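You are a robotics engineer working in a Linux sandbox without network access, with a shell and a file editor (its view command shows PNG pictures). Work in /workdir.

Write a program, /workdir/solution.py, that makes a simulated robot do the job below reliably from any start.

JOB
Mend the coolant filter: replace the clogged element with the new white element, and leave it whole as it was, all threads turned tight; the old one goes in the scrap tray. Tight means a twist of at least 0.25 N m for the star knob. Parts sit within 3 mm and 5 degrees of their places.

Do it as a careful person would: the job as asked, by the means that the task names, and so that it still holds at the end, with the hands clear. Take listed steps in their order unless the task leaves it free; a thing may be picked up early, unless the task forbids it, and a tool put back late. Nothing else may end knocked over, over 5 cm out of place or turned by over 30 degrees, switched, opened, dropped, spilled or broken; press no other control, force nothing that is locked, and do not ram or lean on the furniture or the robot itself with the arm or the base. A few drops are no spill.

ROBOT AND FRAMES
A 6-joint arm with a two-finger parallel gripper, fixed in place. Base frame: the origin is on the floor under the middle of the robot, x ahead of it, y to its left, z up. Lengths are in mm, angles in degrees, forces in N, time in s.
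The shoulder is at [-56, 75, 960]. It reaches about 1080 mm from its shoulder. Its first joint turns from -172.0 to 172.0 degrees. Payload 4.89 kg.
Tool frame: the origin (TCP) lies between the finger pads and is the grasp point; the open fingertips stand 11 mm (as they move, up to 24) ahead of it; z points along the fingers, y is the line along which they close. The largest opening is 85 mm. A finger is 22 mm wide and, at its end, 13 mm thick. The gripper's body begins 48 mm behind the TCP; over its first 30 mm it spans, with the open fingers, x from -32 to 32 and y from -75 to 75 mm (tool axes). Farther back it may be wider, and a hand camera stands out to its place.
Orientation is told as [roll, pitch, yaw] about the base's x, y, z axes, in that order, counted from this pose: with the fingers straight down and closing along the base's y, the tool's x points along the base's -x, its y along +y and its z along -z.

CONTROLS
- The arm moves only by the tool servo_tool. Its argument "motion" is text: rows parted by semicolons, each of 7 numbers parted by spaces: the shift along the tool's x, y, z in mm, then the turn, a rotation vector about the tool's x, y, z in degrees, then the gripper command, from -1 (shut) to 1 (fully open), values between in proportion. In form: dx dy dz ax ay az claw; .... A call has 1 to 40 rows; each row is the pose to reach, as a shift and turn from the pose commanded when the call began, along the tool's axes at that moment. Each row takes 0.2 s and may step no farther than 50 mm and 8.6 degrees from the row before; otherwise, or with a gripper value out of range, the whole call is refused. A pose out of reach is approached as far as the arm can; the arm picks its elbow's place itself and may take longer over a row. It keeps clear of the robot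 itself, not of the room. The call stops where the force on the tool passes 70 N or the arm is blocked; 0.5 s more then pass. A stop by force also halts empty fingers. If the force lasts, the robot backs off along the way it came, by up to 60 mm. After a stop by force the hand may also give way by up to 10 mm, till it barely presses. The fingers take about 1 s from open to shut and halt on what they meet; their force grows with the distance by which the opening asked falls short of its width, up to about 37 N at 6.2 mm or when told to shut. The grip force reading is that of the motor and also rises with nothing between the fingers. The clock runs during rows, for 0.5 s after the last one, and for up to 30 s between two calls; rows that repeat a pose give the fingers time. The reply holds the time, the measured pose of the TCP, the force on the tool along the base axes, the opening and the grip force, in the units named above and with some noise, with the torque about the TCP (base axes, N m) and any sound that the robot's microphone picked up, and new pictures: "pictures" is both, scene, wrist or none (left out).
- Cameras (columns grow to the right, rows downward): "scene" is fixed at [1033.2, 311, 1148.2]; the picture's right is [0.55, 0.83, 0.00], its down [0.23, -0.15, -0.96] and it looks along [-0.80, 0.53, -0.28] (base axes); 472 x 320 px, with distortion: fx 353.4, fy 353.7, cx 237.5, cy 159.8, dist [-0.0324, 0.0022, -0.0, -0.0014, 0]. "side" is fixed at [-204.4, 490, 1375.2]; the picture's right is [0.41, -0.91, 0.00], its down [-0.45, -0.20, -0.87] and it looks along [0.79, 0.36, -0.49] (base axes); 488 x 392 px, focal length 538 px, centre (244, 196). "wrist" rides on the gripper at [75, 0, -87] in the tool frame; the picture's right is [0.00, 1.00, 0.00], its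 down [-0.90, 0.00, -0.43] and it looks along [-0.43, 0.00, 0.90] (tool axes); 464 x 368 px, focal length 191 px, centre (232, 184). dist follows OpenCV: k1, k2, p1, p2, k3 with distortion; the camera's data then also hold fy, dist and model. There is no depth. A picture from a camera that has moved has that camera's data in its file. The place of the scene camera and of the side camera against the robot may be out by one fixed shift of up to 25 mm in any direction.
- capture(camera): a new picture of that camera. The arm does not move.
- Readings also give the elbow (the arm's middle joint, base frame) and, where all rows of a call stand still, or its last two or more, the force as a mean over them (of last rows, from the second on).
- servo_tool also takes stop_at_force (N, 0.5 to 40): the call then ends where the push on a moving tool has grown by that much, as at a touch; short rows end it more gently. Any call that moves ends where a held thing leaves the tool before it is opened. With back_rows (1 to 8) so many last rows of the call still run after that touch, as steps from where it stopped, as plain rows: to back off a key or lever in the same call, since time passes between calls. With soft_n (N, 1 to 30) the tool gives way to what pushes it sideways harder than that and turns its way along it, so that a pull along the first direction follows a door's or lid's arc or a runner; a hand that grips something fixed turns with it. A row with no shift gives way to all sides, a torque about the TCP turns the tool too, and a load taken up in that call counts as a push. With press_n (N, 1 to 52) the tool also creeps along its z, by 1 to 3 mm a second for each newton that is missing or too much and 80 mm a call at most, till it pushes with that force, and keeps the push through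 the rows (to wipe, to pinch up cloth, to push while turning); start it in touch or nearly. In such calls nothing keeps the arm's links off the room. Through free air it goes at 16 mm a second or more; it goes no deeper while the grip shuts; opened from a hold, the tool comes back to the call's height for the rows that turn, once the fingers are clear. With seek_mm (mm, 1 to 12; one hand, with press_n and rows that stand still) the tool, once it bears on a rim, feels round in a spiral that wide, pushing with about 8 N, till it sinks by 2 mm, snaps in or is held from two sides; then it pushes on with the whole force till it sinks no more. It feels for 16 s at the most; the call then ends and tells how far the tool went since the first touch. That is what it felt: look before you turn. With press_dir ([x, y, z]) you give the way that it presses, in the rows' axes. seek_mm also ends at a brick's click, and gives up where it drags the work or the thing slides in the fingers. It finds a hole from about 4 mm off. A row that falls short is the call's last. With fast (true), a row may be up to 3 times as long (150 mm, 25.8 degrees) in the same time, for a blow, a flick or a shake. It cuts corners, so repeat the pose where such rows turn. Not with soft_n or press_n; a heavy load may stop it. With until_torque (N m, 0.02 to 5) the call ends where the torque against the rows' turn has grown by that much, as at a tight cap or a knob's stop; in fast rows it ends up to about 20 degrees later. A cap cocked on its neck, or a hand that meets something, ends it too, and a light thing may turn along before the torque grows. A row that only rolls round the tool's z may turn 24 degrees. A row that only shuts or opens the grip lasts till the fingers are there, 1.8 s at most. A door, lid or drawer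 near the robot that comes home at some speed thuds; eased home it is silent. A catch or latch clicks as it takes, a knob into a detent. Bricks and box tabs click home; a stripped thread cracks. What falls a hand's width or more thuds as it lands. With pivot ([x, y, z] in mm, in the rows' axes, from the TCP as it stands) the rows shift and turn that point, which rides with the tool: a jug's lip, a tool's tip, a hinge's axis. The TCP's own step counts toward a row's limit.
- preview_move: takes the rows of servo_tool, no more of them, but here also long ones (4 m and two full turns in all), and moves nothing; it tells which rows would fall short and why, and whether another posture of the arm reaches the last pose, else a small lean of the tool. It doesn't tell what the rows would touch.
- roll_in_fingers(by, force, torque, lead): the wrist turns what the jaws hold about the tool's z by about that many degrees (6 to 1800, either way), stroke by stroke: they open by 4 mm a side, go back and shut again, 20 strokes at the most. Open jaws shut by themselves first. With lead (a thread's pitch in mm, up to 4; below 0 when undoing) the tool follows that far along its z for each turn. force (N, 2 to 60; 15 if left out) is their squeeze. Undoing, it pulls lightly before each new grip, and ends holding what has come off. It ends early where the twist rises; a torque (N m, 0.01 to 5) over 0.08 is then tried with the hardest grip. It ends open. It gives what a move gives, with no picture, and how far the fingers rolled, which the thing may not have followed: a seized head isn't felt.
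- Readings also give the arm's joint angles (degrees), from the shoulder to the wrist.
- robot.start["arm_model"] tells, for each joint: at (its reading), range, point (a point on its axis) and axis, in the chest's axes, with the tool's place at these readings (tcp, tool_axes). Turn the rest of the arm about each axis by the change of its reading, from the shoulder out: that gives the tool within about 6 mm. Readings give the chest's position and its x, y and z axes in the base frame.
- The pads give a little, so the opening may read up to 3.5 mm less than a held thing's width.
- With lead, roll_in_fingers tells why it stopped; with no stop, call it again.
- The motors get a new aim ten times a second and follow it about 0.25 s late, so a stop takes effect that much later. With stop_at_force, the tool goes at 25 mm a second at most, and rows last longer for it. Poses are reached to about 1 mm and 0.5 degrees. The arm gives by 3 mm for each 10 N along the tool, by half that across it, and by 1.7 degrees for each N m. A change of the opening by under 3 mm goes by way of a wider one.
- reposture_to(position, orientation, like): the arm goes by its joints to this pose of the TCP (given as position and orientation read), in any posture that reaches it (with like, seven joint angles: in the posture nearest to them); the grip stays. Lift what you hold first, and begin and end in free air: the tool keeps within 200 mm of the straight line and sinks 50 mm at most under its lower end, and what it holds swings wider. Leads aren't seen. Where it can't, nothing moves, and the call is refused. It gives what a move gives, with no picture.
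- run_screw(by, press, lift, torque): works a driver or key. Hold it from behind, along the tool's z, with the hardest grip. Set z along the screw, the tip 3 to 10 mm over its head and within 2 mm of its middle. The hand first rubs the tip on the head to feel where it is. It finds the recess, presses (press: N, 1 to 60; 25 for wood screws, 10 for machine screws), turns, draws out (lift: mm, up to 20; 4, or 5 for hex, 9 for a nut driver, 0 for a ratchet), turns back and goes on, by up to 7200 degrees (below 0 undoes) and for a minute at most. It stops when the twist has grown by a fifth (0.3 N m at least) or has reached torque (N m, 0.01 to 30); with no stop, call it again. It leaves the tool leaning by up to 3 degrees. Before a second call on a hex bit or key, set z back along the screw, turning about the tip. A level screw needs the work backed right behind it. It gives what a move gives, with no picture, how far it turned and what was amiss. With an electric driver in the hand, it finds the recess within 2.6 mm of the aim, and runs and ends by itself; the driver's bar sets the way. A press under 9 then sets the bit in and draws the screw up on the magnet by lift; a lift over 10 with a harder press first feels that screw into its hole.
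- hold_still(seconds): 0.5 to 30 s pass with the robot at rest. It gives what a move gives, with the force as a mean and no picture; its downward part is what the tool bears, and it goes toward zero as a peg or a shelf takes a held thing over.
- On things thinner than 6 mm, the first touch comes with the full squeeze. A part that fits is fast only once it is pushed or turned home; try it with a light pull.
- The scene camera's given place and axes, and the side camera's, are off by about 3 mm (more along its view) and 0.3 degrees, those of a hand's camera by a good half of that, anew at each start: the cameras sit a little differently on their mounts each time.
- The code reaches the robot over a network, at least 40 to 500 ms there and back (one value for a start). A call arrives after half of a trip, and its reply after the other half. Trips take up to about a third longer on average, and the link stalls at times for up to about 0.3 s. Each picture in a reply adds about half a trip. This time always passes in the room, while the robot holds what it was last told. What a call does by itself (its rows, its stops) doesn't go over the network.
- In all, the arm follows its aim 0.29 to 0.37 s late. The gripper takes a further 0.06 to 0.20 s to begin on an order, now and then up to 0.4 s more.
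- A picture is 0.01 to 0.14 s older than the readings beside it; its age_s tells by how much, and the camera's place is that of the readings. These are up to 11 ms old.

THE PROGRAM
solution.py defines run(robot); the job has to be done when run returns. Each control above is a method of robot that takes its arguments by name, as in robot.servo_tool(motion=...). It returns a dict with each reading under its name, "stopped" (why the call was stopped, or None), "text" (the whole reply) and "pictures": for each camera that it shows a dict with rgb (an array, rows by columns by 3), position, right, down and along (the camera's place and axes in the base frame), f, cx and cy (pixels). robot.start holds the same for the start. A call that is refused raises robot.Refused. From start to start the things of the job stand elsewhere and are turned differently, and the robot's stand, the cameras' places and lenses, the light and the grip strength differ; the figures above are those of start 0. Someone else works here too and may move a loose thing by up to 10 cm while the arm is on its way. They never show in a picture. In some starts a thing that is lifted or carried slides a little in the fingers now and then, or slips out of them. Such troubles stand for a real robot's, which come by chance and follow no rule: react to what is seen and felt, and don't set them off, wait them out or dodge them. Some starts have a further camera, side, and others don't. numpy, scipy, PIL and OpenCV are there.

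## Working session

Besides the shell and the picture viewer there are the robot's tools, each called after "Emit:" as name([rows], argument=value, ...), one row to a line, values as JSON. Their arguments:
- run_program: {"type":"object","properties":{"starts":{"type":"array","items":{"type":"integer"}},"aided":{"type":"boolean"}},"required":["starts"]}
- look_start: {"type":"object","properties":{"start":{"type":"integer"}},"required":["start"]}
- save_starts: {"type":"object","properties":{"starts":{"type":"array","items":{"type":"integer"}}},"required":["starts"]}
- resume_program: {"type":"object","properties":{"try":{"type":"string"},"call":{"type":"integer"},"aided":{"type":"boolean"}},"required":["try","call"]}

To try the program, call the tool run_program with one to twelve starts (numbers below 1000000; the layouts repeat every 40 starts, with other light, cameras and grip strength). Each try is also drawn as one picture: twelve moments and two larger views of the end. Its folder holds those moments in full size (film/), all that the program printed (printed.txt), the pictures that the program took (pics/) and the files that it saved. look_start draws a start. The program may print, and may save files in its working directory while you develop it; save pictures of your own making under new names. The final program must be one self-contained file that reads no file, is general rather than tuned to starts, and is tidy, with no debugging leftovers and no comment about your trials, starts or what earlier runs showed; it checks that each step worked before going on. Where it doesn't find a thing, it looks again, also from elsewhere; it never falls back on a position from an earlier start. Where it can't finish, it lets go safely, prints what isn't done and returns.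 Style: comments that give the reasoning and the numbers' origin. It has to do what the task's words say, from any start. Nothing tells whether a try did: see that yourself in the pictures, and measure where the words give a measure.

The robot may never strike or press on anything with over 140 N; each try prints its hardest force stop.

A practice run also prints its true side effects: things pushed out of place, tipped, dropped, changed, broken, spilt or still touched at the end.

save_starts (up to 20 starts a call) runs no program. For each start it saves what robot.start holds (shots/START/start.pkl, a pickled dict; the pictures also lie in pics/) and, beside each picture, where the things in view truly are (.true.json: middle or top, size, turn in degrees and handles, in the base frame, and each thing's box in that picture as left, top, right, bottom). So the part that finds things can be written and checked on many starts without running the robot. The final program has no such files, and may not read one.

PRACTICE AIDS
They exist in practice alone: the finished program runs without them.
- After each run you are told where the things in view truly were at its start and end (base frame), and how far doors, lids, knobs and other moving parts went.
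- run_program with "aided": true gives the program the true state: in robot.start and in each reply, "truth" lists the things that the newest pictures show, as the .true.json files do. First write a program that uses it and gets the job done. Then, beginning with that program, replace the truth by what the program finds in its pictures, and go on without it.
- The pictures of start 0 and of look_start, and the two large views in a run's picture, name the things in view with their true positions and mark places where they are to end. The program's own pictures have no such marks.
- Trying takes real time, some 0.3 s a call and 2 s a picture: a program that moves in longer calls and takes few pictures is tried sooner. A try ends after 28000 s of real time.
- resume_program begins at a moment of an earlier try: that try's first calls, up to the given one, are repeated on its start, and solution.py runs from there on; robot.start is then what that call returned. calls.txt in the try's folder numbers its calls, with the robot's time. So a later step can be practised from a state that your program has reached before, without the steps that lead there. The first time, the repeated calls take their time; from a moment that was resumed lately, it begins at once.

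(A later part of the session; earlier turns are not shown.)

View /workdir/v/scene_0.png

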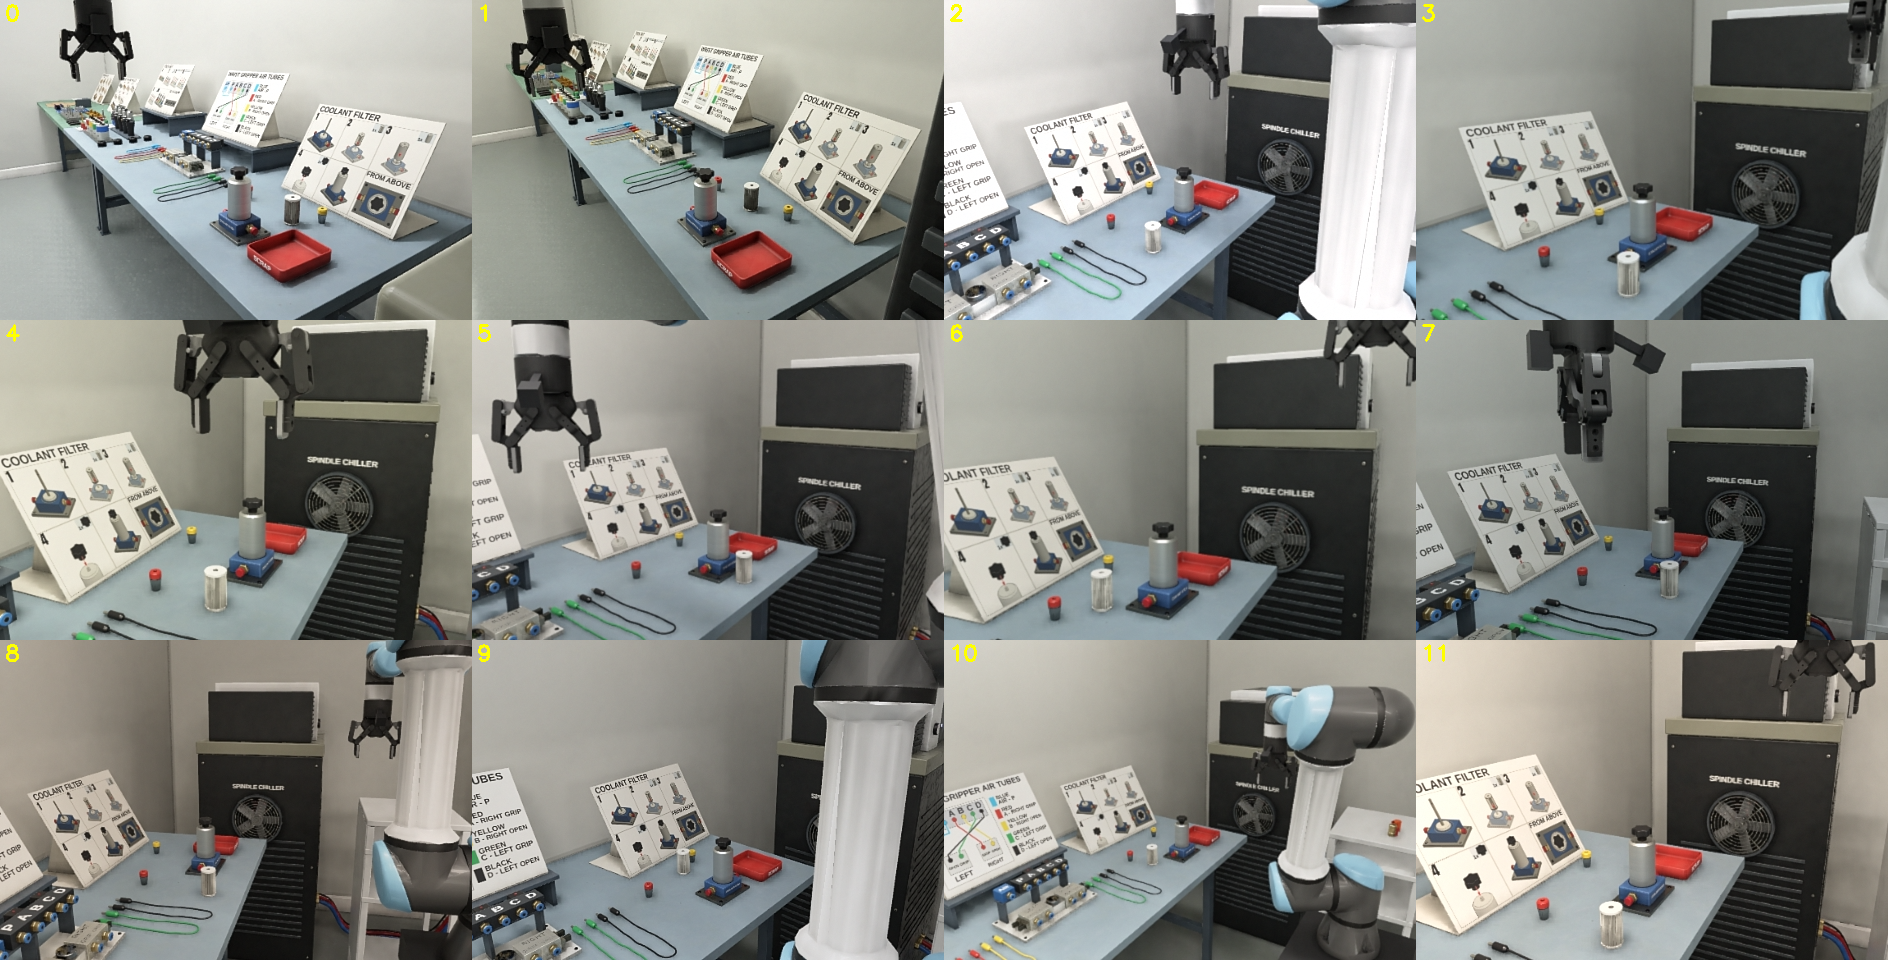

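View /workdir/v/wrist_0.png

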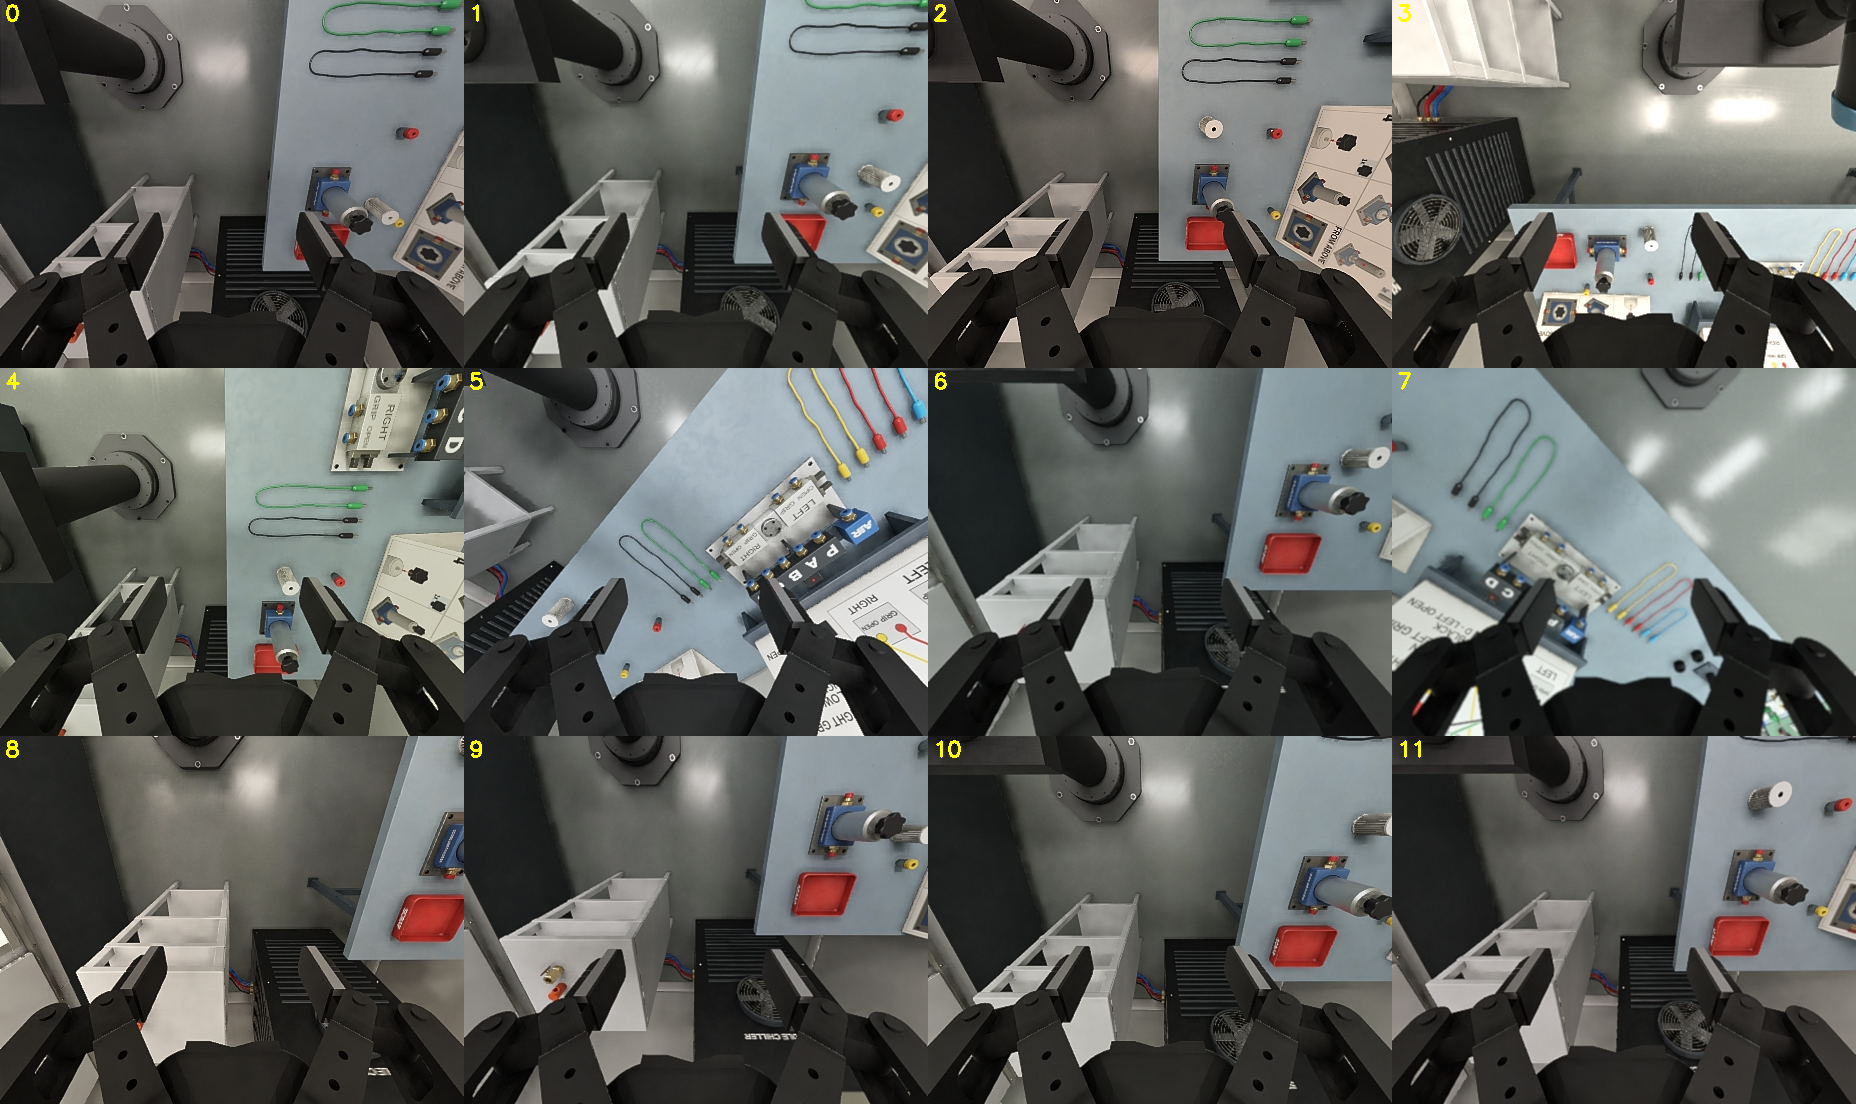

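```bash
cd /workdir; cat > lib0.py <<'E'
import numpy as np, cv2, pickle
from scipy.spatial.transform import Rotation as Rot
R0=np.diag([-1.,1,-1])
def rot_of(o): return Rot.from_euler('xyz',o,degrees=True).as_matrix()@R0
def down(yaw,pitch=0): # pitch about tool y
    return Rot.from_euler('z',yaw,degrees=True).as_matrix()@R0@Rot.from_euler('y',pitch,degrees=True).as_matrix()
class Arm:
    def __init__(s,robot):
        s.r=robot; s.last=robot.start; s.sync(); s.claw=1.0; s.n=0
    def sync(s):
        s.p=np.array(s.last['position'],float); s.R=rot_of(s.last['orientation'])
    def log(s,tag):
        r=s.last
        print(tag,'t',r['time'],'p',r['position'],'o',r['orientation'],'F',r['contact_force'],'M',r['moment'],'w',r['grip_width'],r['finger_force'],'stop',r['stopped'],'| cmd',np.round(s.p,1))
    def go(s,p=None,R=None,claw=None,step=40,astep=8,hold=0,tag='go',**kw):
        p=s.p if p is None else np.array(p,float); R=s.R if R is None else R
        if claw is not None: s.claw=claw
        d=s.R.T@(p-s.p); rv=Rot.from_matrix(s.R.T@R).as_rotvec(degrees=True)
        n=max(1,int(np.ceil(max(np.linalg.norm(d)/step,np.linalg.norm(rv)/astep))))
        fr=[(i+1)/n for i in range(n)]+[1]*hold
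        assert len(fr)<=40
        rows=';'.join(' '.join('%.3f'%v for v in (*(d*f),*(rv*f),s.claw)) for f in fr)
        s.last=s.r.servo_tool(motion=rows,**kw)
        if s.last['stopped']: s.sync()
        else: s.p,s.R=p,R
        s.log(tag)
        return s.last
    def save(s,name,r=None):
        r=r or s.last
        pickle.dump(r,open(f'{s.n:02d}_{name}.pkl','wb')); s.n+=1
def truth(r):
    t=r['truth']
    print(type(t), str(t)[:1500])
    return t
E
cat > ex1.py <<'E'
def run(robot):
    a=Arm(robot); print(robot.start['truth']); print([m for m in dir(robot) if not m.startswith('_')])
    F=np.array([380,695,0.])
    # board
    a.go([a.p[0],a.p[1],1120])
    a.go(F+[0,0,1120],down(90),pictures='wrist'); a.save('a'); print(a.last['text'])
    a.go(F+[0,-50,1020],down(90,-0),pictures='wrist'); a.save('b')
    a.go(F+[0,100,1000],down(90,-25),pictures='wrist'); a.save('c')
    a.go(F+[0,200,940],down(90,-25),pictures='wrist'); a.save('d')
    a.go(F+[-80,220,930],down(90,-25),pictures='wrist'); a.save('e')
    a.go(F+[80,220,930],down(90,-25),pictures='wrist'); a.save('f')
    a.go(F+[0,100,1000],down(90))
    a.go(F+[0,60,960],down(90),pictures='wrist'); a.save('g')
    a.go(F+[0,0,940],down(90),pictures='both'); a.save('h')
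    print(a.last['text'])
    r=robot.capture(camera='side'); print(r.keys(), r['text'])
E
cat lib0.py ex1.py > solution.py
```

```text
(no output)
```

Emit:
run_program(starts=[1], aided=true)

```text
start 1: the program ran to its end; ended at 17 s after 11 calls; force stops 0; side effects: none; picture: runs/003_start1/film.png
truly, at the start (base frame, mm): white element middle [366.0, 851.0, 776.0], turned -62.0 degrees; filter canister middle [380.0, 695.0, 827.0], turned 0.0 degrees; star knob middle [380.0, 695.0, 887.0], turned 0.0 degrees; filter scrap tray top [550.0, 705.0, 744.0], turned 0.0 degrees
truly, at the end (base frame, mm): white element middle [366.0, 851.0, 776.0], turned -62.0 degrees; filter canister middle [380.0, 695.0, 827.0], turned 0.0 degrees; star knob middle [380.0, 695.0, 887.0], turned 0.0 degrees; filter scrap tray top [550.0, 705.0, 744.0], turned 0.0 degrees; scrap tray middle [550.0, 705.0, 755.0], turned 0.0 degrees; red-ringed collet middle [225.0, 835.0, 760.0], turned -2.0 degrees; yellow-ringed collet middle [465.0, 895.0, 760.0], turned -2.0 degrees; black air tube middle [90.0, 707.0, 743.0]; black tube plug middle [109.0, 841.0, 747.0], turned 0.0 degrees; black tube plug middle [71.0, 841.0, 747.0], turned 0.0 degrees; filter leaflet middle [436.0, 1074.0, 873.0], turned -8.0 degrees; green air tube middle [18.0, 712.0, 743.0]; green tube plug middle [37.0, 841.0, 747.0], turned 0.0 degrees; green tube plug middle [-1.0, 841.0, 747.0], turned 0.0 degrees
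0, 38.0, 26.0], 'yaw': 0.0, 'tilt': 0, 'foot_top_z': [874.0, 900.0]}, {'name': 'filter scrap tray', 'top': [550.0, 705.0, 744.0], 'size': [112.0, 132.0], 'yaw': 0.0}]
['Refused', 'start']
go t 1.0 p [257.2, 417.7, 1120.1] o [0.0, -0.1, 0.0] F [-0.1, 0.3, 0.5] M [0.02, 0.02, -0.02] w 85.0 0.1 stop None | cmd [ 257.2  417.7 1120. ]
go t 4.2 p [380.3, 694.1, 1119.2] o [-0.3, 0.0, 90.1] F [-0.1, 0.1, -0.5] M [-0.04, 0.03, -0.03] w 85.0 0.1 stop None | cmd [ 380.  695. 1120.]
time: 4.2
position: [380.3, 694.1, 1119.2]
orientation: [-0.3, 0.0, 90.1]
contact_force: [-0.1, 0.1, -0.5]
moment: [-0.04, 0.03, -0.03]
grip_width: 85.0
finger_force: 0.1
joint angles: [55.2, 38.9, 0.0, 40.8, 79.8, 90.2, -34.9]
elbow: [205.1, 221.5, 1290.8]
joints allow a turn about the tool's z of: [210.0, -140.0]
chest position: [0.1, 0.1, 959.9]
chest axes: [[1.0, 0.0, 0.0], [0.0, 1.0, 0.0], [0.0, 0.0, 1.0]]
go t 5.6 p [379.9, 644.6, 1019.1] o [-0.1, 0.1, 90.0] F [-0.1, -0.4, 0.6] M [0.02, 0.02, 0.02] w 85.0 0.0 stop None | cmd [ 380.  645. 1020.]
go t 7.3 p [379.9, 794.5, 999.8] o [-0.1, -24.7, 90.0] F [-0.2, 0.8, 0.5] M [-0.01, -0.03, 0.02] w 85.0 0.0 stop None | cmd [ 380.  795. 1000.]
go t 8.7 p [378.8, 894.4, 940.5] o [0.0, -24.8, 90.0] F [0.1, -0.9, 0.2] M [-0.02, -0.02, -0.01] w 85.0 0.0 stop None | cmd [380. 895. 940.]
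go t 10.2 p [299.6, 914.8, 929.5] o [-0.2, -24.9, 90.0] F [0.2, -0.9, 0.2] M [0.01, 0.01, 0.02] w 85.0 0.2 stop None | cmd [300. 915. 930.]
go t 11.8 p [459.6, 914.3, 929.2] o [0.0, -24.9, 90.0] F [-0.1, 0.6, 0.2] M [0.03, -0.02, 0.04] w 85.0 0.1 stop None | cmd [460. 915. 930.]
go t 13.7 p [379.6, 795.0, 1000.5] o [-0.1, -0.3, 90.0] F [-0.1, 0.1, 0.4] M [0.01, 0.03, 0.01] w 85.0 0.1 stop None | cmd [ 380.  795. 1000.]
go t 14.8 p [379.8, 755.0, 960.3] o [0.0, -0.2, 90.0] F [-0.1, 0.0, 1.5] M [0.0, -0.03, -0.01] w 85.0 0.1 stop None | cmd [380. 755. 960.]
go t 16.2 p [380.2, 695.6, 939.8] o [0.0, -0.3, 90.0] F [1.2, -0.6, 0.2] M [0.05, 0.04, -0.04] w 85.0 0.0 stop None | cmd [380. 695. 940.]
time: 16.2
position: [380.2, 695.6, 939.8]
orientation: [0.0, -0.3, 90.0]
contact_force: [1.2, -0.6, 0.2]
moment: [0.05, 0.04, -0.04]
grip_width: 85.0
finger_force: 0.0
joint angles: [55.2, 40.2, 0.0, 65.0, 105.5, 89.9, -34.8]
elbow: [210.3, 228.7, 1283.8]
joints allow a turn about the tool's z of: [210.0, -140.0]
chest position: [0.1, 0.1, 959.9]
chest axes: [[1.0, 0.0, 0.0], [0.0, 1.0, 0.0], [0.0, 0.0, 1.0]]
dict_keys(['stopped', 'text', 'taken', 'truth', 'pictures']) taken
```

```bash
cd /workdir; ls -R runs/003_start1; cat runs/003_start1/calls.txt | cut -c1-200; cat > mont.py <<'E'
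import sys,pickle,cv2,numpy as np,glob
def mont(ims,cols,out):
    h=max(i.shape[0] for i in ims); w=max(i.shape[1] for i in ims)
    ims=[cv2.copyMakeBorder(i,0,h-i.shape[0],0,w-i.shape[1],0) for i in ims]
    while len(ims)%cols: ims.append(np.zeros_like(ims[0]))
    cv2.imwrite(out,np.vstack([np.hstack(ims[j:j+cols]) for j in range(0,len(ims),cols)]))
if __name__=='__main__':
    cols=int(sys.argv[1]); sc=float(sys.argv[2]); ims=[]
    for f in sys.argv[3:]:
        im=cv2.imread(f); im=cv2.resize(im,None,fx=sc,fy=sc,interpolation=cv2.INTER_CUBIC if sc>1 else cv2.INTER_AREA)
        cv2.putText(im,f.split('/')[-1][:-4],(5,15),0,.5,(0,255,255),1); ims.append(im)
    mont(ims,cols,'v/m.png')
E
python3 mont.py 4 1 runs/003_start1/pics/*wrist.png
```

```text
runs/003_start1:
00_a.pkl
01_b.pkl
02_c.pkl
03_d.pkl
04_e.pkl
05_f.pkl
06_g.pkl
07_h.pkl
calls.txt
film
film.png
pics
printed.txt
solution.py

runs/003_start1/film:
00_0s.png
01_0s.png
02_6s.png
03_6s.png
04_6s.png
05_12s.png
06_12s.png
07_16s.png
08_16s.png
09_16s.png
10_17s.png
11_17s.png

runs/003_start1/pics:
000_scene.json
000_scene.png
000_side.json
000_side.png
000_wrist.json
000_wrist.png
002_wrist.json
002_wrist.png
003_wrist.json
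003_wrist.png
005_wrist.json
005_wrist.png
006_wrist.json
006_wrist.png
007_wrist.json
007_wrist.png
008_wrist.json
008_wrist.png
011_wrist.json
011_wrist.png
012_scene.json
012_scene.png
012_wrist.json
012_wrist.png
013_side.json
013_side.png
1 1.0 s servo_tool
2 4.2 s servo_tool
3 5.6 s servo_tool
4 7.3 s servo_tool
5 8.7 s servo_tool
6 10.2 s servo_tool
7 11.8 s servo_tool
8 13.7 s servo_tool
9 14.8 s servo_tool
10 16.2 s servo_tool
11 16.5 s capture
```

View /workdir/v/m.png

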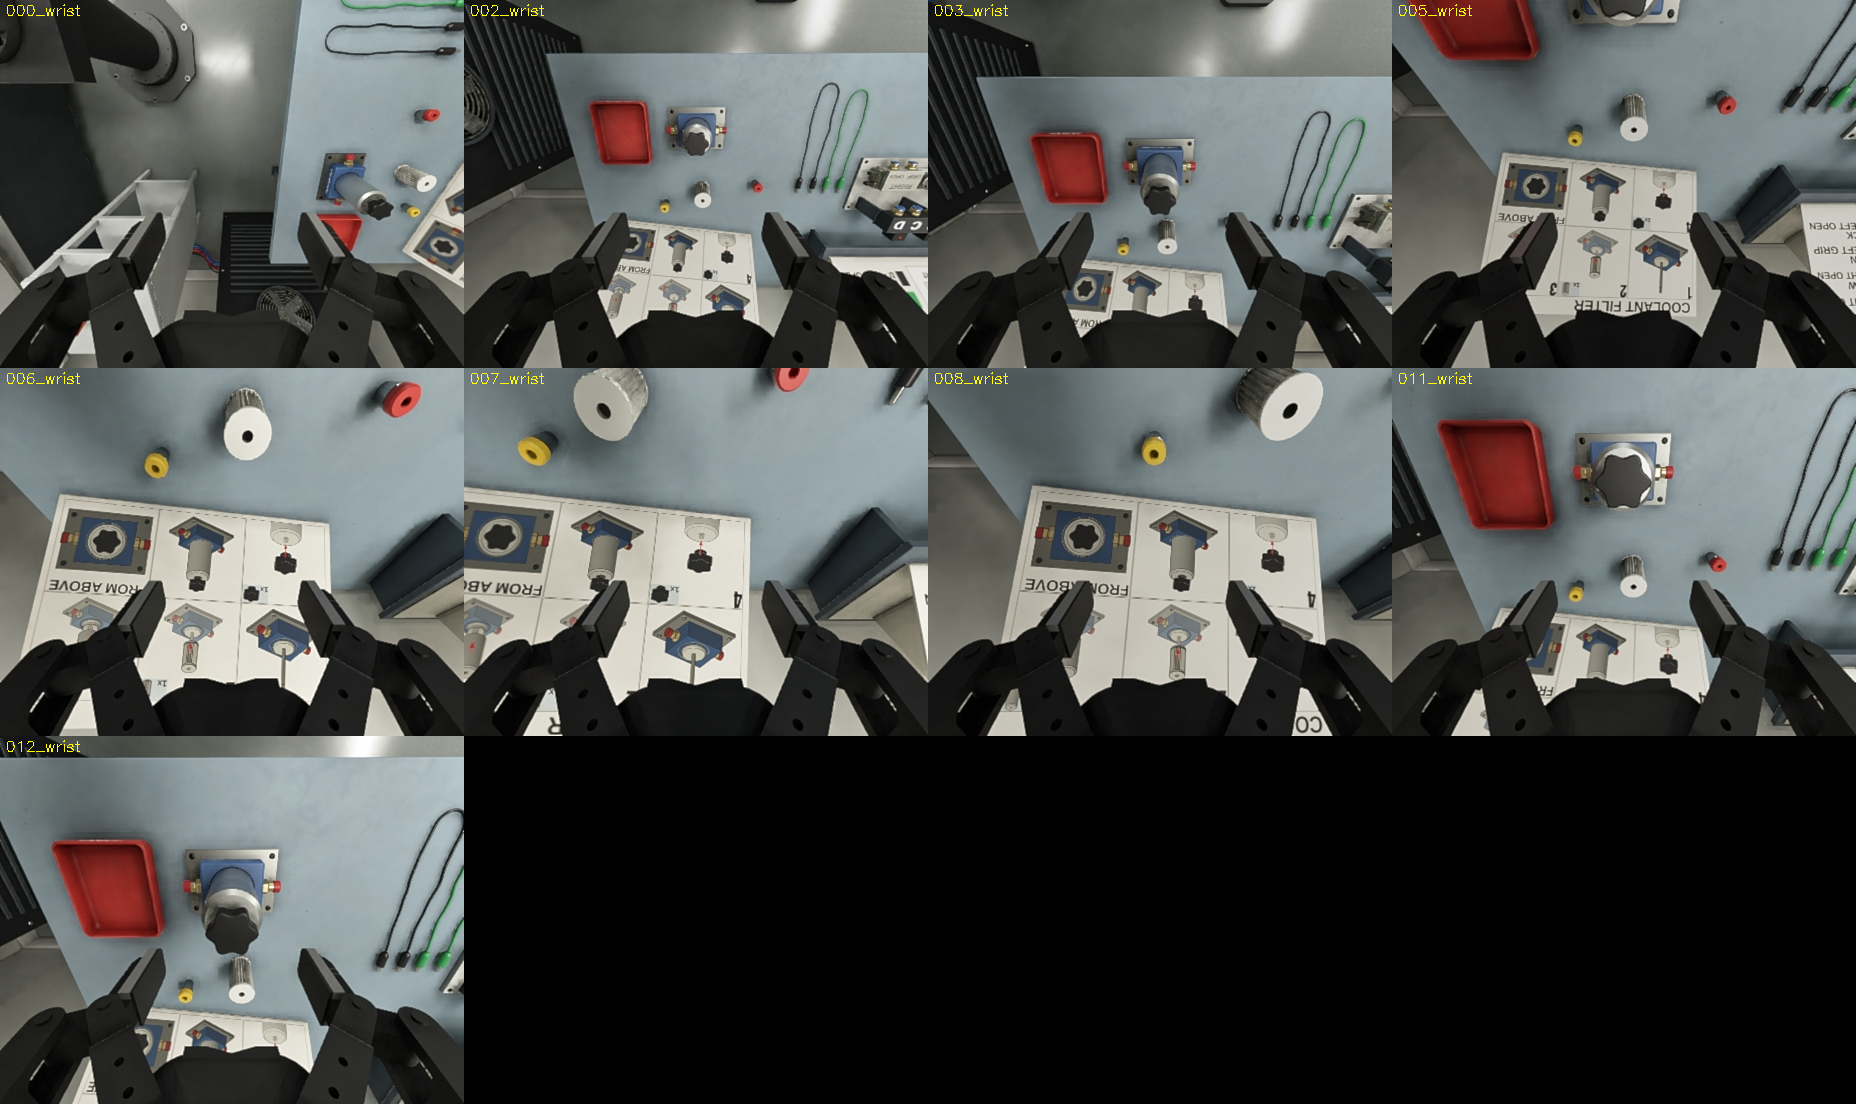

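```bash
cd /workdir; python3 -c "
import cv2,numpy as np
a=cv2.imread('runs/003_start1/pics/007_wrist.png')[130:330,0:310][::-1,::-1]
b=cv2.imread('runs/003_start1/pics/008_wrist.png')[130:330,70:380][::-1,::-1]
c=cv2.imread('runs/003_start1/pics/005_wrist.png')[140:340,50:360][::-1,::-1]
d=cv2.imread('shots/0/pics/000_side.png')[100:300,0:310]
im=np.vstack([np.hstack([a,b]),np.hstack([c,d])])
cv2.imwrite('v/m.png',cv2.resize(im,None,fx=2.8,fy=2.8,interpolation=cv2.INTER_CUBIC))"
```

```text
(no output)
```

View /workdir/v/m.png

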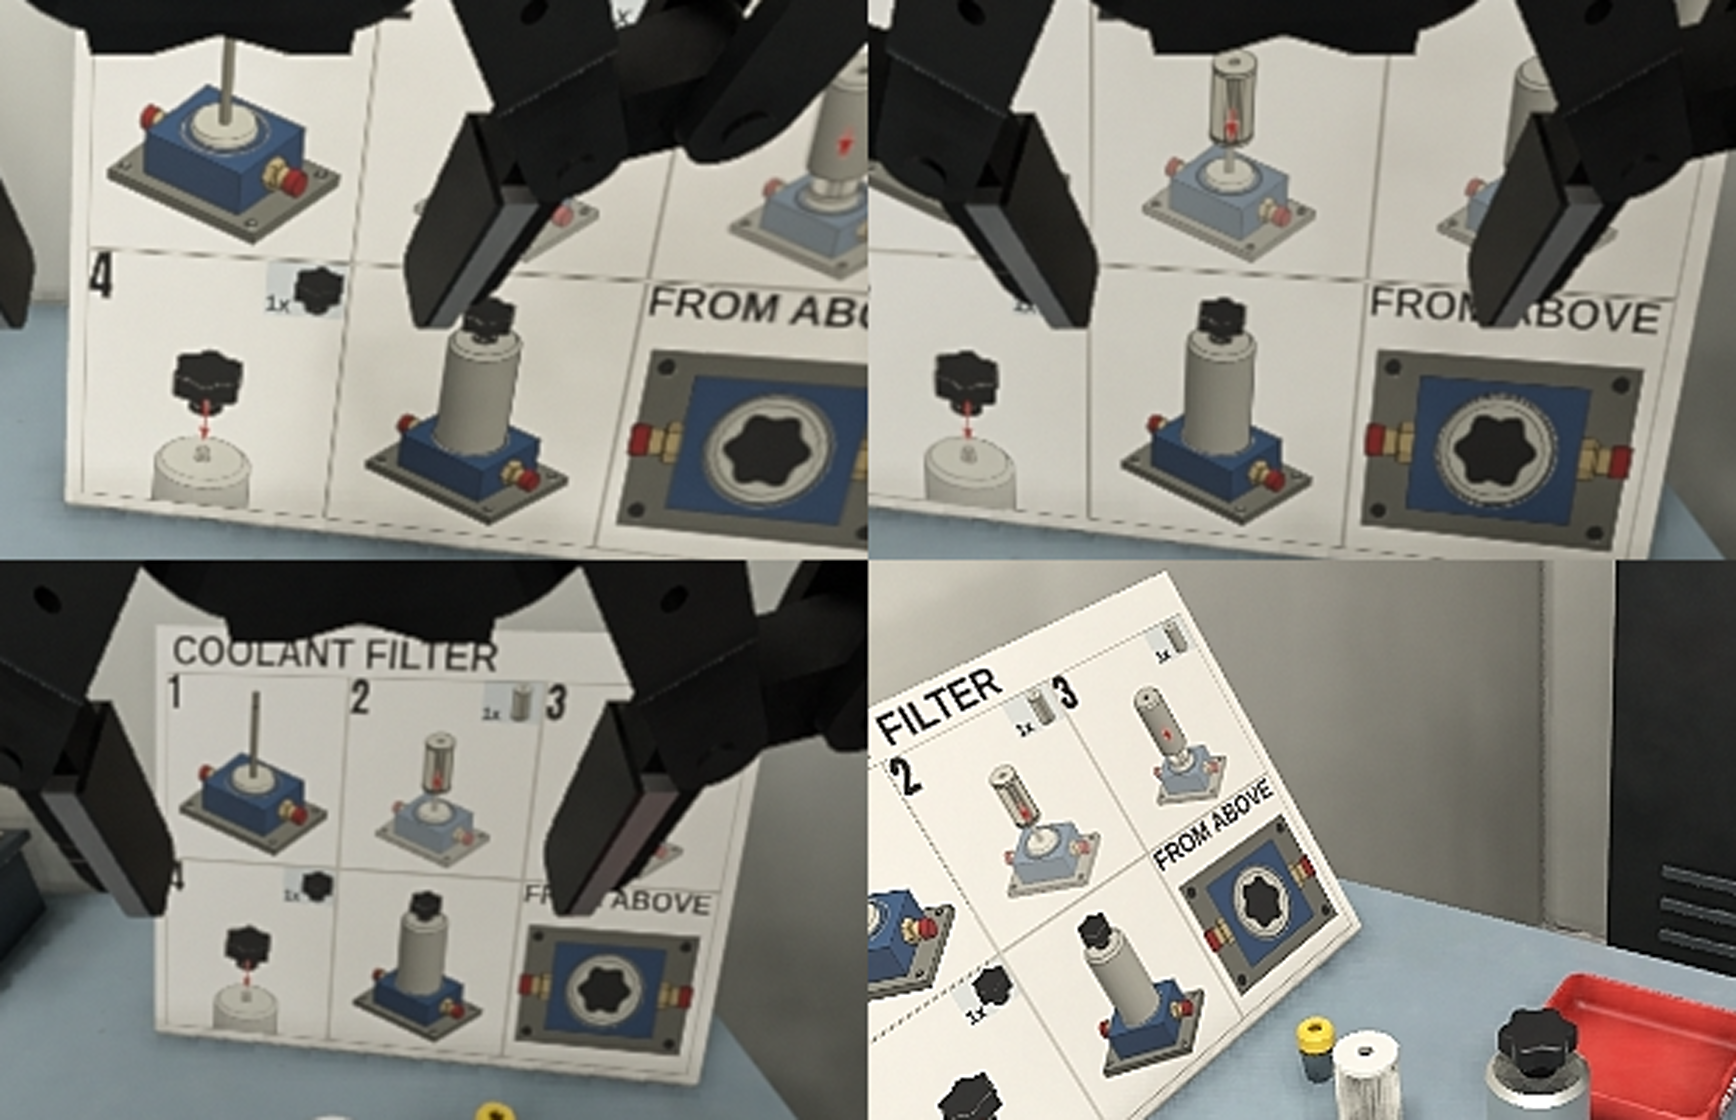

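```bash
cd /workdir; cat > ex2.py <<'E'
def T(r,name):
    for t in r['truth']:
        if t['name']==name: return t
def show(r):
    for t in r['truth']:
        if any(k in t['name'] for k in ('knob','canister','element','rod','filter')) and 'leaflet' not in t['name']: print('    ',{k:v for k,v in t.items() if k!='box'})
def short(r):
    print('   TEXT',[l for l in r['text'].split('\n') if not l.startswith(('chest','elbow','joint angles'))], [k for k in r if k not in ('pictures','truth')])
def run(robot):
    a=Arm(robot)
    F=np.array([380,695,0.])
    a.go(F+[0,0,1000],down(90),pictures='wrist'); show(a.last)
    a.go(F+[0,0,900],claw=0.4,hold=2,pictures='both'); a.save('pre')
    a.go(claw=-1,pictures='both'); short(a.last); a.save('grip')
    a.last=robot.roll_in_fingers(by=-360,force=30,lead=-1.25); short(a.last); a.sync()
    r=robot.capture(camera='wrist'); show(r); a.save('r1',r)
    for i in range(4):
        a.last=robot.roll_in_fingers(by=-720,force=30,lead=-1.25); short(a.last); a.sync()
        r=robot.capture(camera='wrist'); show(r); a.save('r1',r)
        if a.last['finger_force']>5: break
    r=robot.capture(camera='side')
E
cat lib0.py ex2.py > solution.py
```

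```text
(no output)
```

Emit:
run_program(starts=[1], aided=true)

```text
start 1: the program ran to its end; ended at 217 s after 12 calls; force stops 0; side effects: filter knob is still touched; picture: runs/004_start1/film.png
truly, at the start (base frame, mm): white element middle [366.0, 851.0, 776.0], turned -62.0 degrees; filter canister middle [380.0, 695.0, 827.0], turned 0.0 degrees; star knob middle [380.0, 695.0, 887.0], turned 0.0 degrees; filter scrap tray top [550.0, 705.0, 744.0], turned 0.0 degrees
truly, at the end (base frame, mm): white element middle [366.0, 851.0, 776.0], turned -62.0 degrees; filter canister middle [380.0, 695.0, 827.0], turned 0.0 degrees; star knob middle [380.0, 695.0, 899.0], turned -61.0 degrees; filter scrap tray top [550.0, 705.0, 744.0], turned 0.0 degrees; scrap tray middle [550.0, 705.0, 755.0], turned 0.0 degrees; red-ringed collet middle [225.0, 835.0, 760.0], turned -2.0 degrees; yellow-ringed collet middle [465.0, 895.0, 760.0], turned -2.0 degrees; black air tube middle [90.0, 707.0, 743.0]; black tube plug middle [109.0, 841.0, 747.0], turned 0.0 degrees; black tube plug middle [71.0, 841.0, 747.0], turned 0.0 degrees; filter leaflet middle [436.0, 1074.0, 873.0], turned -8.0 degrees; green air tube middle [18.0, 712.0, 743.0]; green tube plug middle [37.0, 841.0, 747.0], turned 0.0 degrees; green tube plug middle [-1.0, 841.0, 747.0], turned 0.0 degrees
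w': -62.0, 'tilt': 0, 'foot_top_z': [740.0, 812.0]}
     {'name': 'filter canister', 'centre': [380.0, 695.0, 827.0], 'size': [56.0, 56.0, 94.0], 'yaw': 0.0, 'tilt': 0, 'foot_top_z': [780.0, 874.0]}
     {'name': 'star knob', 'centre': [380.0, 695.0, 891.0], 'size': [42.0, 38.0, 26.0], 'yaw': 0.0, 'tilt': 0, 'foot_top_z': [878.0, 904.0]}
     {'name': 'filter scrap tray', 'top': [550.0, 705.0, 744.0], 'size': [112.0, 132.0], 'yaw': 0.0}
   TEXT ['time: 191.7', 'position: [380.2, 694.1, 910.3]', 'orientation: [0.1, -0.1, 89.6]', 'contact_force: [-0.2, -0.3, 0.7]', 'mean force: [0.09, 0.05, -0.23]', 'moment: [0.03, 0.02, -0.02]', 'grip_width: 61.5', 'finger_force: 0.1', 'fingers rolled: -720.0', 'strokes: 6'] ['stopped', 'text', 'time', 'position', 'orientation', 'contact_force', 'mean force', 'moment', 'grip_width', 'finger_force', 'joint angles', 'elbow', 'chest position', 'chest axes', 'fingers rolled', 'strokes']
     {'name': 'white element', 'centre': [366.0, 851.0, 776.0], 'size': [40.0, 40.0, 72.0], 'yaw': -62.0, 'tilt': 0, 'foot_top_z': [740.0, 812.0]}
     {'name': 'filter canister', 'centre': [380.0, 695.0, 827.0], 'size': [56.0, 56.0, 94.0], 'yaw': 0.0, 'tilt': 0, 'foot_top_z': [780.0, 874.0]}
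     {'name': 'star knob', 'centre': [380.0, 695.0, 893.0], 'size': [42.0, 38.0, 26.0], 'yaw': -1.0, 'tilt': 0, 'foot_top_z': [880.0, 906.0]}
     {'name': 'filter scrap tray', 'top': [550.0, 705.0, 744.0], 'size': [112.0, 132.0], 'yaw': 0.0}
   TEXT ['time: 216.2', 'position: [380.1, 694.6, 915.9]', 'orientation: [0.3, -0.3, -150.5]', 'contact_force: [0.4, -0.1, 0.7]', 'moment: [0.01, 0.02, 0.0]', 'grip_width: 42.3', 'finger_force: 35.9', 'fingers rolled: -300.0', 'strokes: 3', 'stopped: it has come off its thread and is still held'] ['stopped', 'text', 'time', 'position', 'orientation', 'contact_force', 'moment', 'grip_width', 'finger_force', 'joint angles', 'elbow', 'chest position', 'chest axes', 'fingers rolled', 'strokes']
     {'name': 'white element', 'centre': [366.0, 851.0, 776.0], 'size': [40.0, 40.0, 72.0], 'yaw': -62.0, 'tilt': 0, 'foot_top_z': [740.0, 812.0]}
     {'name': 'filter canister', 'centre': [380.0, 695.0, 827.0], 'size': [56.0, 56.0, 94.0], 'yaw': 0.0, 'tilt': 0, 'foot_top_z': [780.0, 874.0]}
     {'name': 'star knob', 'centre': [380.0, 695.0, 899.0], 'size': [42.0, 38.0, 26.0], 'yaw': -61.0, 'tilt': 0, 'foot_top_z': [886.0, 912.0]}
     {'name': 'filter scrap tray', 'top': [550.0, 705.0, 744.0], 'size': [112.0, 132.0], 'yaw': 0.0}
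```

```bash
cd /workdir; grep -v -e "'white element'" -e 'scrap tray' -e canister runs/004_start1/printed.txt | cut -c1-330; cat runs/004_start1/calls.txt; python3 mont.py 4 1 runs/004_start1/pics/00[1-9]*.png runs/004_start1/pics/01*side.png
```

```text
go t 3.2 p [379.5, 694.9, 999.8] o [0.1, 0.2, 90.2] F [0.5, 0.8, -0.6] M [-0.04, 0.0, -0.02] w 85.0 0.1 stop None | cmd [ 380.  695. 1000.]
     {'name': 'star knob', 'centre': [380.0, 695.0, 887.0], 'size': [42.0, 38.0, 26.0], 'yaw': 0.0, 'tilt': 0, 'foot_top_z': [874.0, 900.0]}
go t 5.0 p [378.8, 694.4, 900.3] o [0.2, 0.0, 90.2] F [-0.1, -0.1, 0.1] M [-0.02, -0.01, -0.03] w 59.2 0.1 stop None | cmd [380. 695. 900.]
go t 7.4 p [380.1, 694.5, 901.0] o [0.0, 0.0, 90.2] F [2.1, -1.7, 2.1] M [-0.05, 0.08, -0.02] w 42.4 35.9 stop None | cmd [380. 695. 900.]
   TEXT ['time: 7.4', 'position: [380.1, 694.5, 901.0]', 'orientation: [0.0, 0.0, 90.2]', 'contact_force: [2.1, -1.7, 2.1]', 'mean force: [2.07, -1.11, 1.24]', 'moment: [-0.05, 0.08, -0.02]', 'grip_width: 42.4', 'finger_force: 35.9', "joints allow a turn about the tool's z of: [210.0, -140.0]"] ['stopped', 'text', 'time', 'posit
   TEXT ['time: 47.8', 'position: [380.0, 695.7, 903.0]', 'orientation: [-0.1, -0.2, 89.8]', 'contact_force: [-0.1, -0.6, -0.9]', 'mean force: [-0.11, 0.11, 0.0]', 'moment: [-0.04, 0.01, -0.02]', 'grip_width: 61.5', 'finger_force: 0.0', 'fingers rolled: -360.0', 'strokes: 4'] ['stopped', 'text', 'time', 'position', 'orientation'
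     {'name': 'star knob', 'centre': [380.0, 695.0, 888.0], 'size': [42.0, 38.0, 26.0], 'yaw': -1.0, 'tilt': 0, 'foot_top_z': [875.0, 901.0]}
   TEXT ['time: 120.0', 'position: [380.1, 695.0, 906.6]', 'orientation: [-0.2, -0.2, 89.8]', 'contact_force: [0.2, 0.8, 0.0]', 'mean force: [-0.04, 0.08, -0.2]', 'moment: [0.01, 0.01, 0.02]', 'grip_width: 61.5', 'finger_force: 0.1', 'fingers rolled: -720.0', 'strokes: 6'] ['stopped', 'text', 'time', 'position', 'orientation', '
     {'name': 'star knob', 'centre': [380.0, 695.0, 891.0], 'size': [42.0, 38.0, 26.0], 'yaw': 0.0, 'tilt': 0, 'foot_top_z': [878.0, 904.0]}
   TEXT ['time: 191.7', 'position: [380.2, 694.1, 910.3]', 'orientation: [0.1, -0.1, 89.6]', 'contact_force: [-0.2, -0.3, 0.7]', 'mean force: [0.09, 0.05, -0.23]', 'moment: [0.03, 0.02, -0.02]', 'grip_width: 61.5', 'finger_force: 0.1', 'fingers rolled: -720.0', 'strokes: 6'] ['stopped', 'text', 'time', 'position', 'orientation',
     {'name': 'star knob', 'centre': [380.0, 695.0, 893.0], 'size': [42.0, 38.0, 26.0], 'yaw': -1.0, 'tilt': 0, 'foot_top_z': [880.0, 906.0]}
   TEXT ['time: 216.2', 'position: [380.1, 694.6, 915.9]', 'orientation: [0.3, -0.3, -150.5]', 'contact_force: [0.4, -0.1, 0.7]', 'moment: [0.01, 0.02, 0.0]', 'grip_width: 42.3', 'finger_force: 35.9', 'fingers rolled: -300.0', 'strokes: 3', 'stopped: it has come off its thread and is still held'] ['stopped', 'text', 'time', 'pos
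     {'name': 'star knob', 'centre': [380.0, 695.0, 899.0], 'size': [42.0, 38.0, 26.0], 'yaw': -61.0, 'tilt': 0, 'foot_top_z': [886.0, 912.0]}
1 3.2 s servo_tool
2 5.0 s servo_tool
3 7.4 s servo_tool
4 47.8 s roll_in_fingers
5 47.9 s capture
6 120.0 s roll_in_fingers
7 120.1 s capture
8 191.7 s roll_in_fingers
9 191.8 s capture
10 216.2 s roll_in_fingers
11 216.3 s capture
12 216.5 s capture
```

View /workdir/v/m.png

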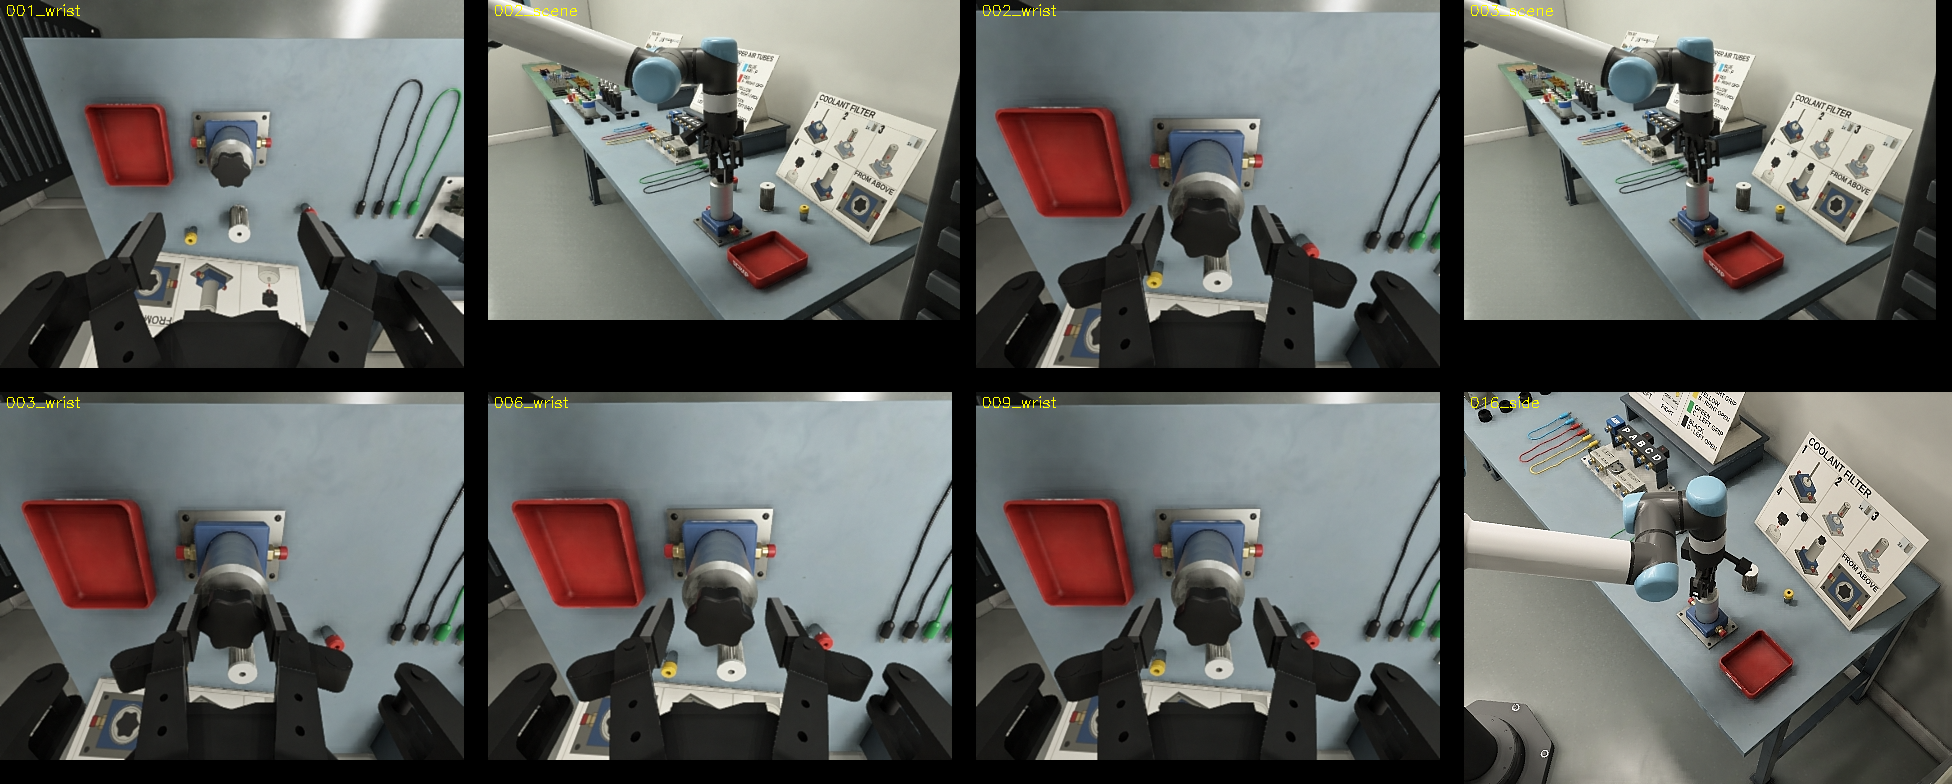

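```bash
cd /workdir; cat > ex3.py <<'E'
def T(r,name):
    for t in r['truth']:
        if t['name']==name: return t
def show(r):
    for t in r['truth']:
        if any(k in t['name'] for k in ('knob','canister','element','rod')): print('    ',t['name'],t.get('centre'),t.get('size'),t.get('yaw'),t.get('tilt'))
def short(r):
    print('   TEXT',[l for l in r['text'].split('\n') if not l.startswith(('chest','elbow','joint','time','position','orient','contact_f','moment','grip_w','finger_f'))])
def snap(a,name,cams=('wrist',)):
    for c in cams:
        r=a.r.capture(camera=c); a.save(name+'_'+c,r)
    show(r)
def run(robot):
    a=Arm(robot) ; a.claw=-1
    F=np.array([380,695,0.])
    a.go(F+[0,0,950],down(-150),hold=3); short(a.last)
    a.go(F+[0,0,950],down(130)); 
    a.go(F+[0,0,950],down(90),hold=3); short(a.last);snap(a,'knobup',('wrist','scene'))
    K=F+[-140,-40,0]
    a.go(K+[0,0,950]); a.go(K+[0,0,790]);
    a.go(K+[0,0,760],stop_at_force=4); short(a.last); snap(a,'knobdown')
    a.go(claw=0.4); a.go(K+[0,0,850]); snap(a,'knobleft')
    a.go(K+[0,0,950],claw=1); a.go(F+[0,0,950]); snap(a,'can',('wrist','scene'))
    a.go(F+[0,0,860],hold=2); a.go(claw=-1); snap(a,'cangrip',('wrist','scene'))
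    a.go(F+[0,0,880],stop_at_force=15,hold=3); short(a.last)
    a.go(F+[0,0,990],step=10,hold=3); short(a.last); snap(a,'canup',('wrist','scene'))
    C=F+[-140,50,0]
    a.go(C+[0,0,990]); a.go(C+[0,0,835]);
    a.go(C+[0,0,810],stop_at_force=4); short(a.last); snap(a,'candown')
    a.go(claw=1); a.go(C+[0,0,950]); snap(a,'canleft')
    a.go(F+[0,0,950]); snap(a,'old',('wrist','scene'))
    a.go(F+[0,-60,920]); snap(a,'old2')
    a.go(F+[0,0,920]); snap(a,'old3')
    a.go(F+[0,60,920]); snap(a,'old4')
E
cat lib0.py ex3.py > solution.py
```

```text
(no output)
```

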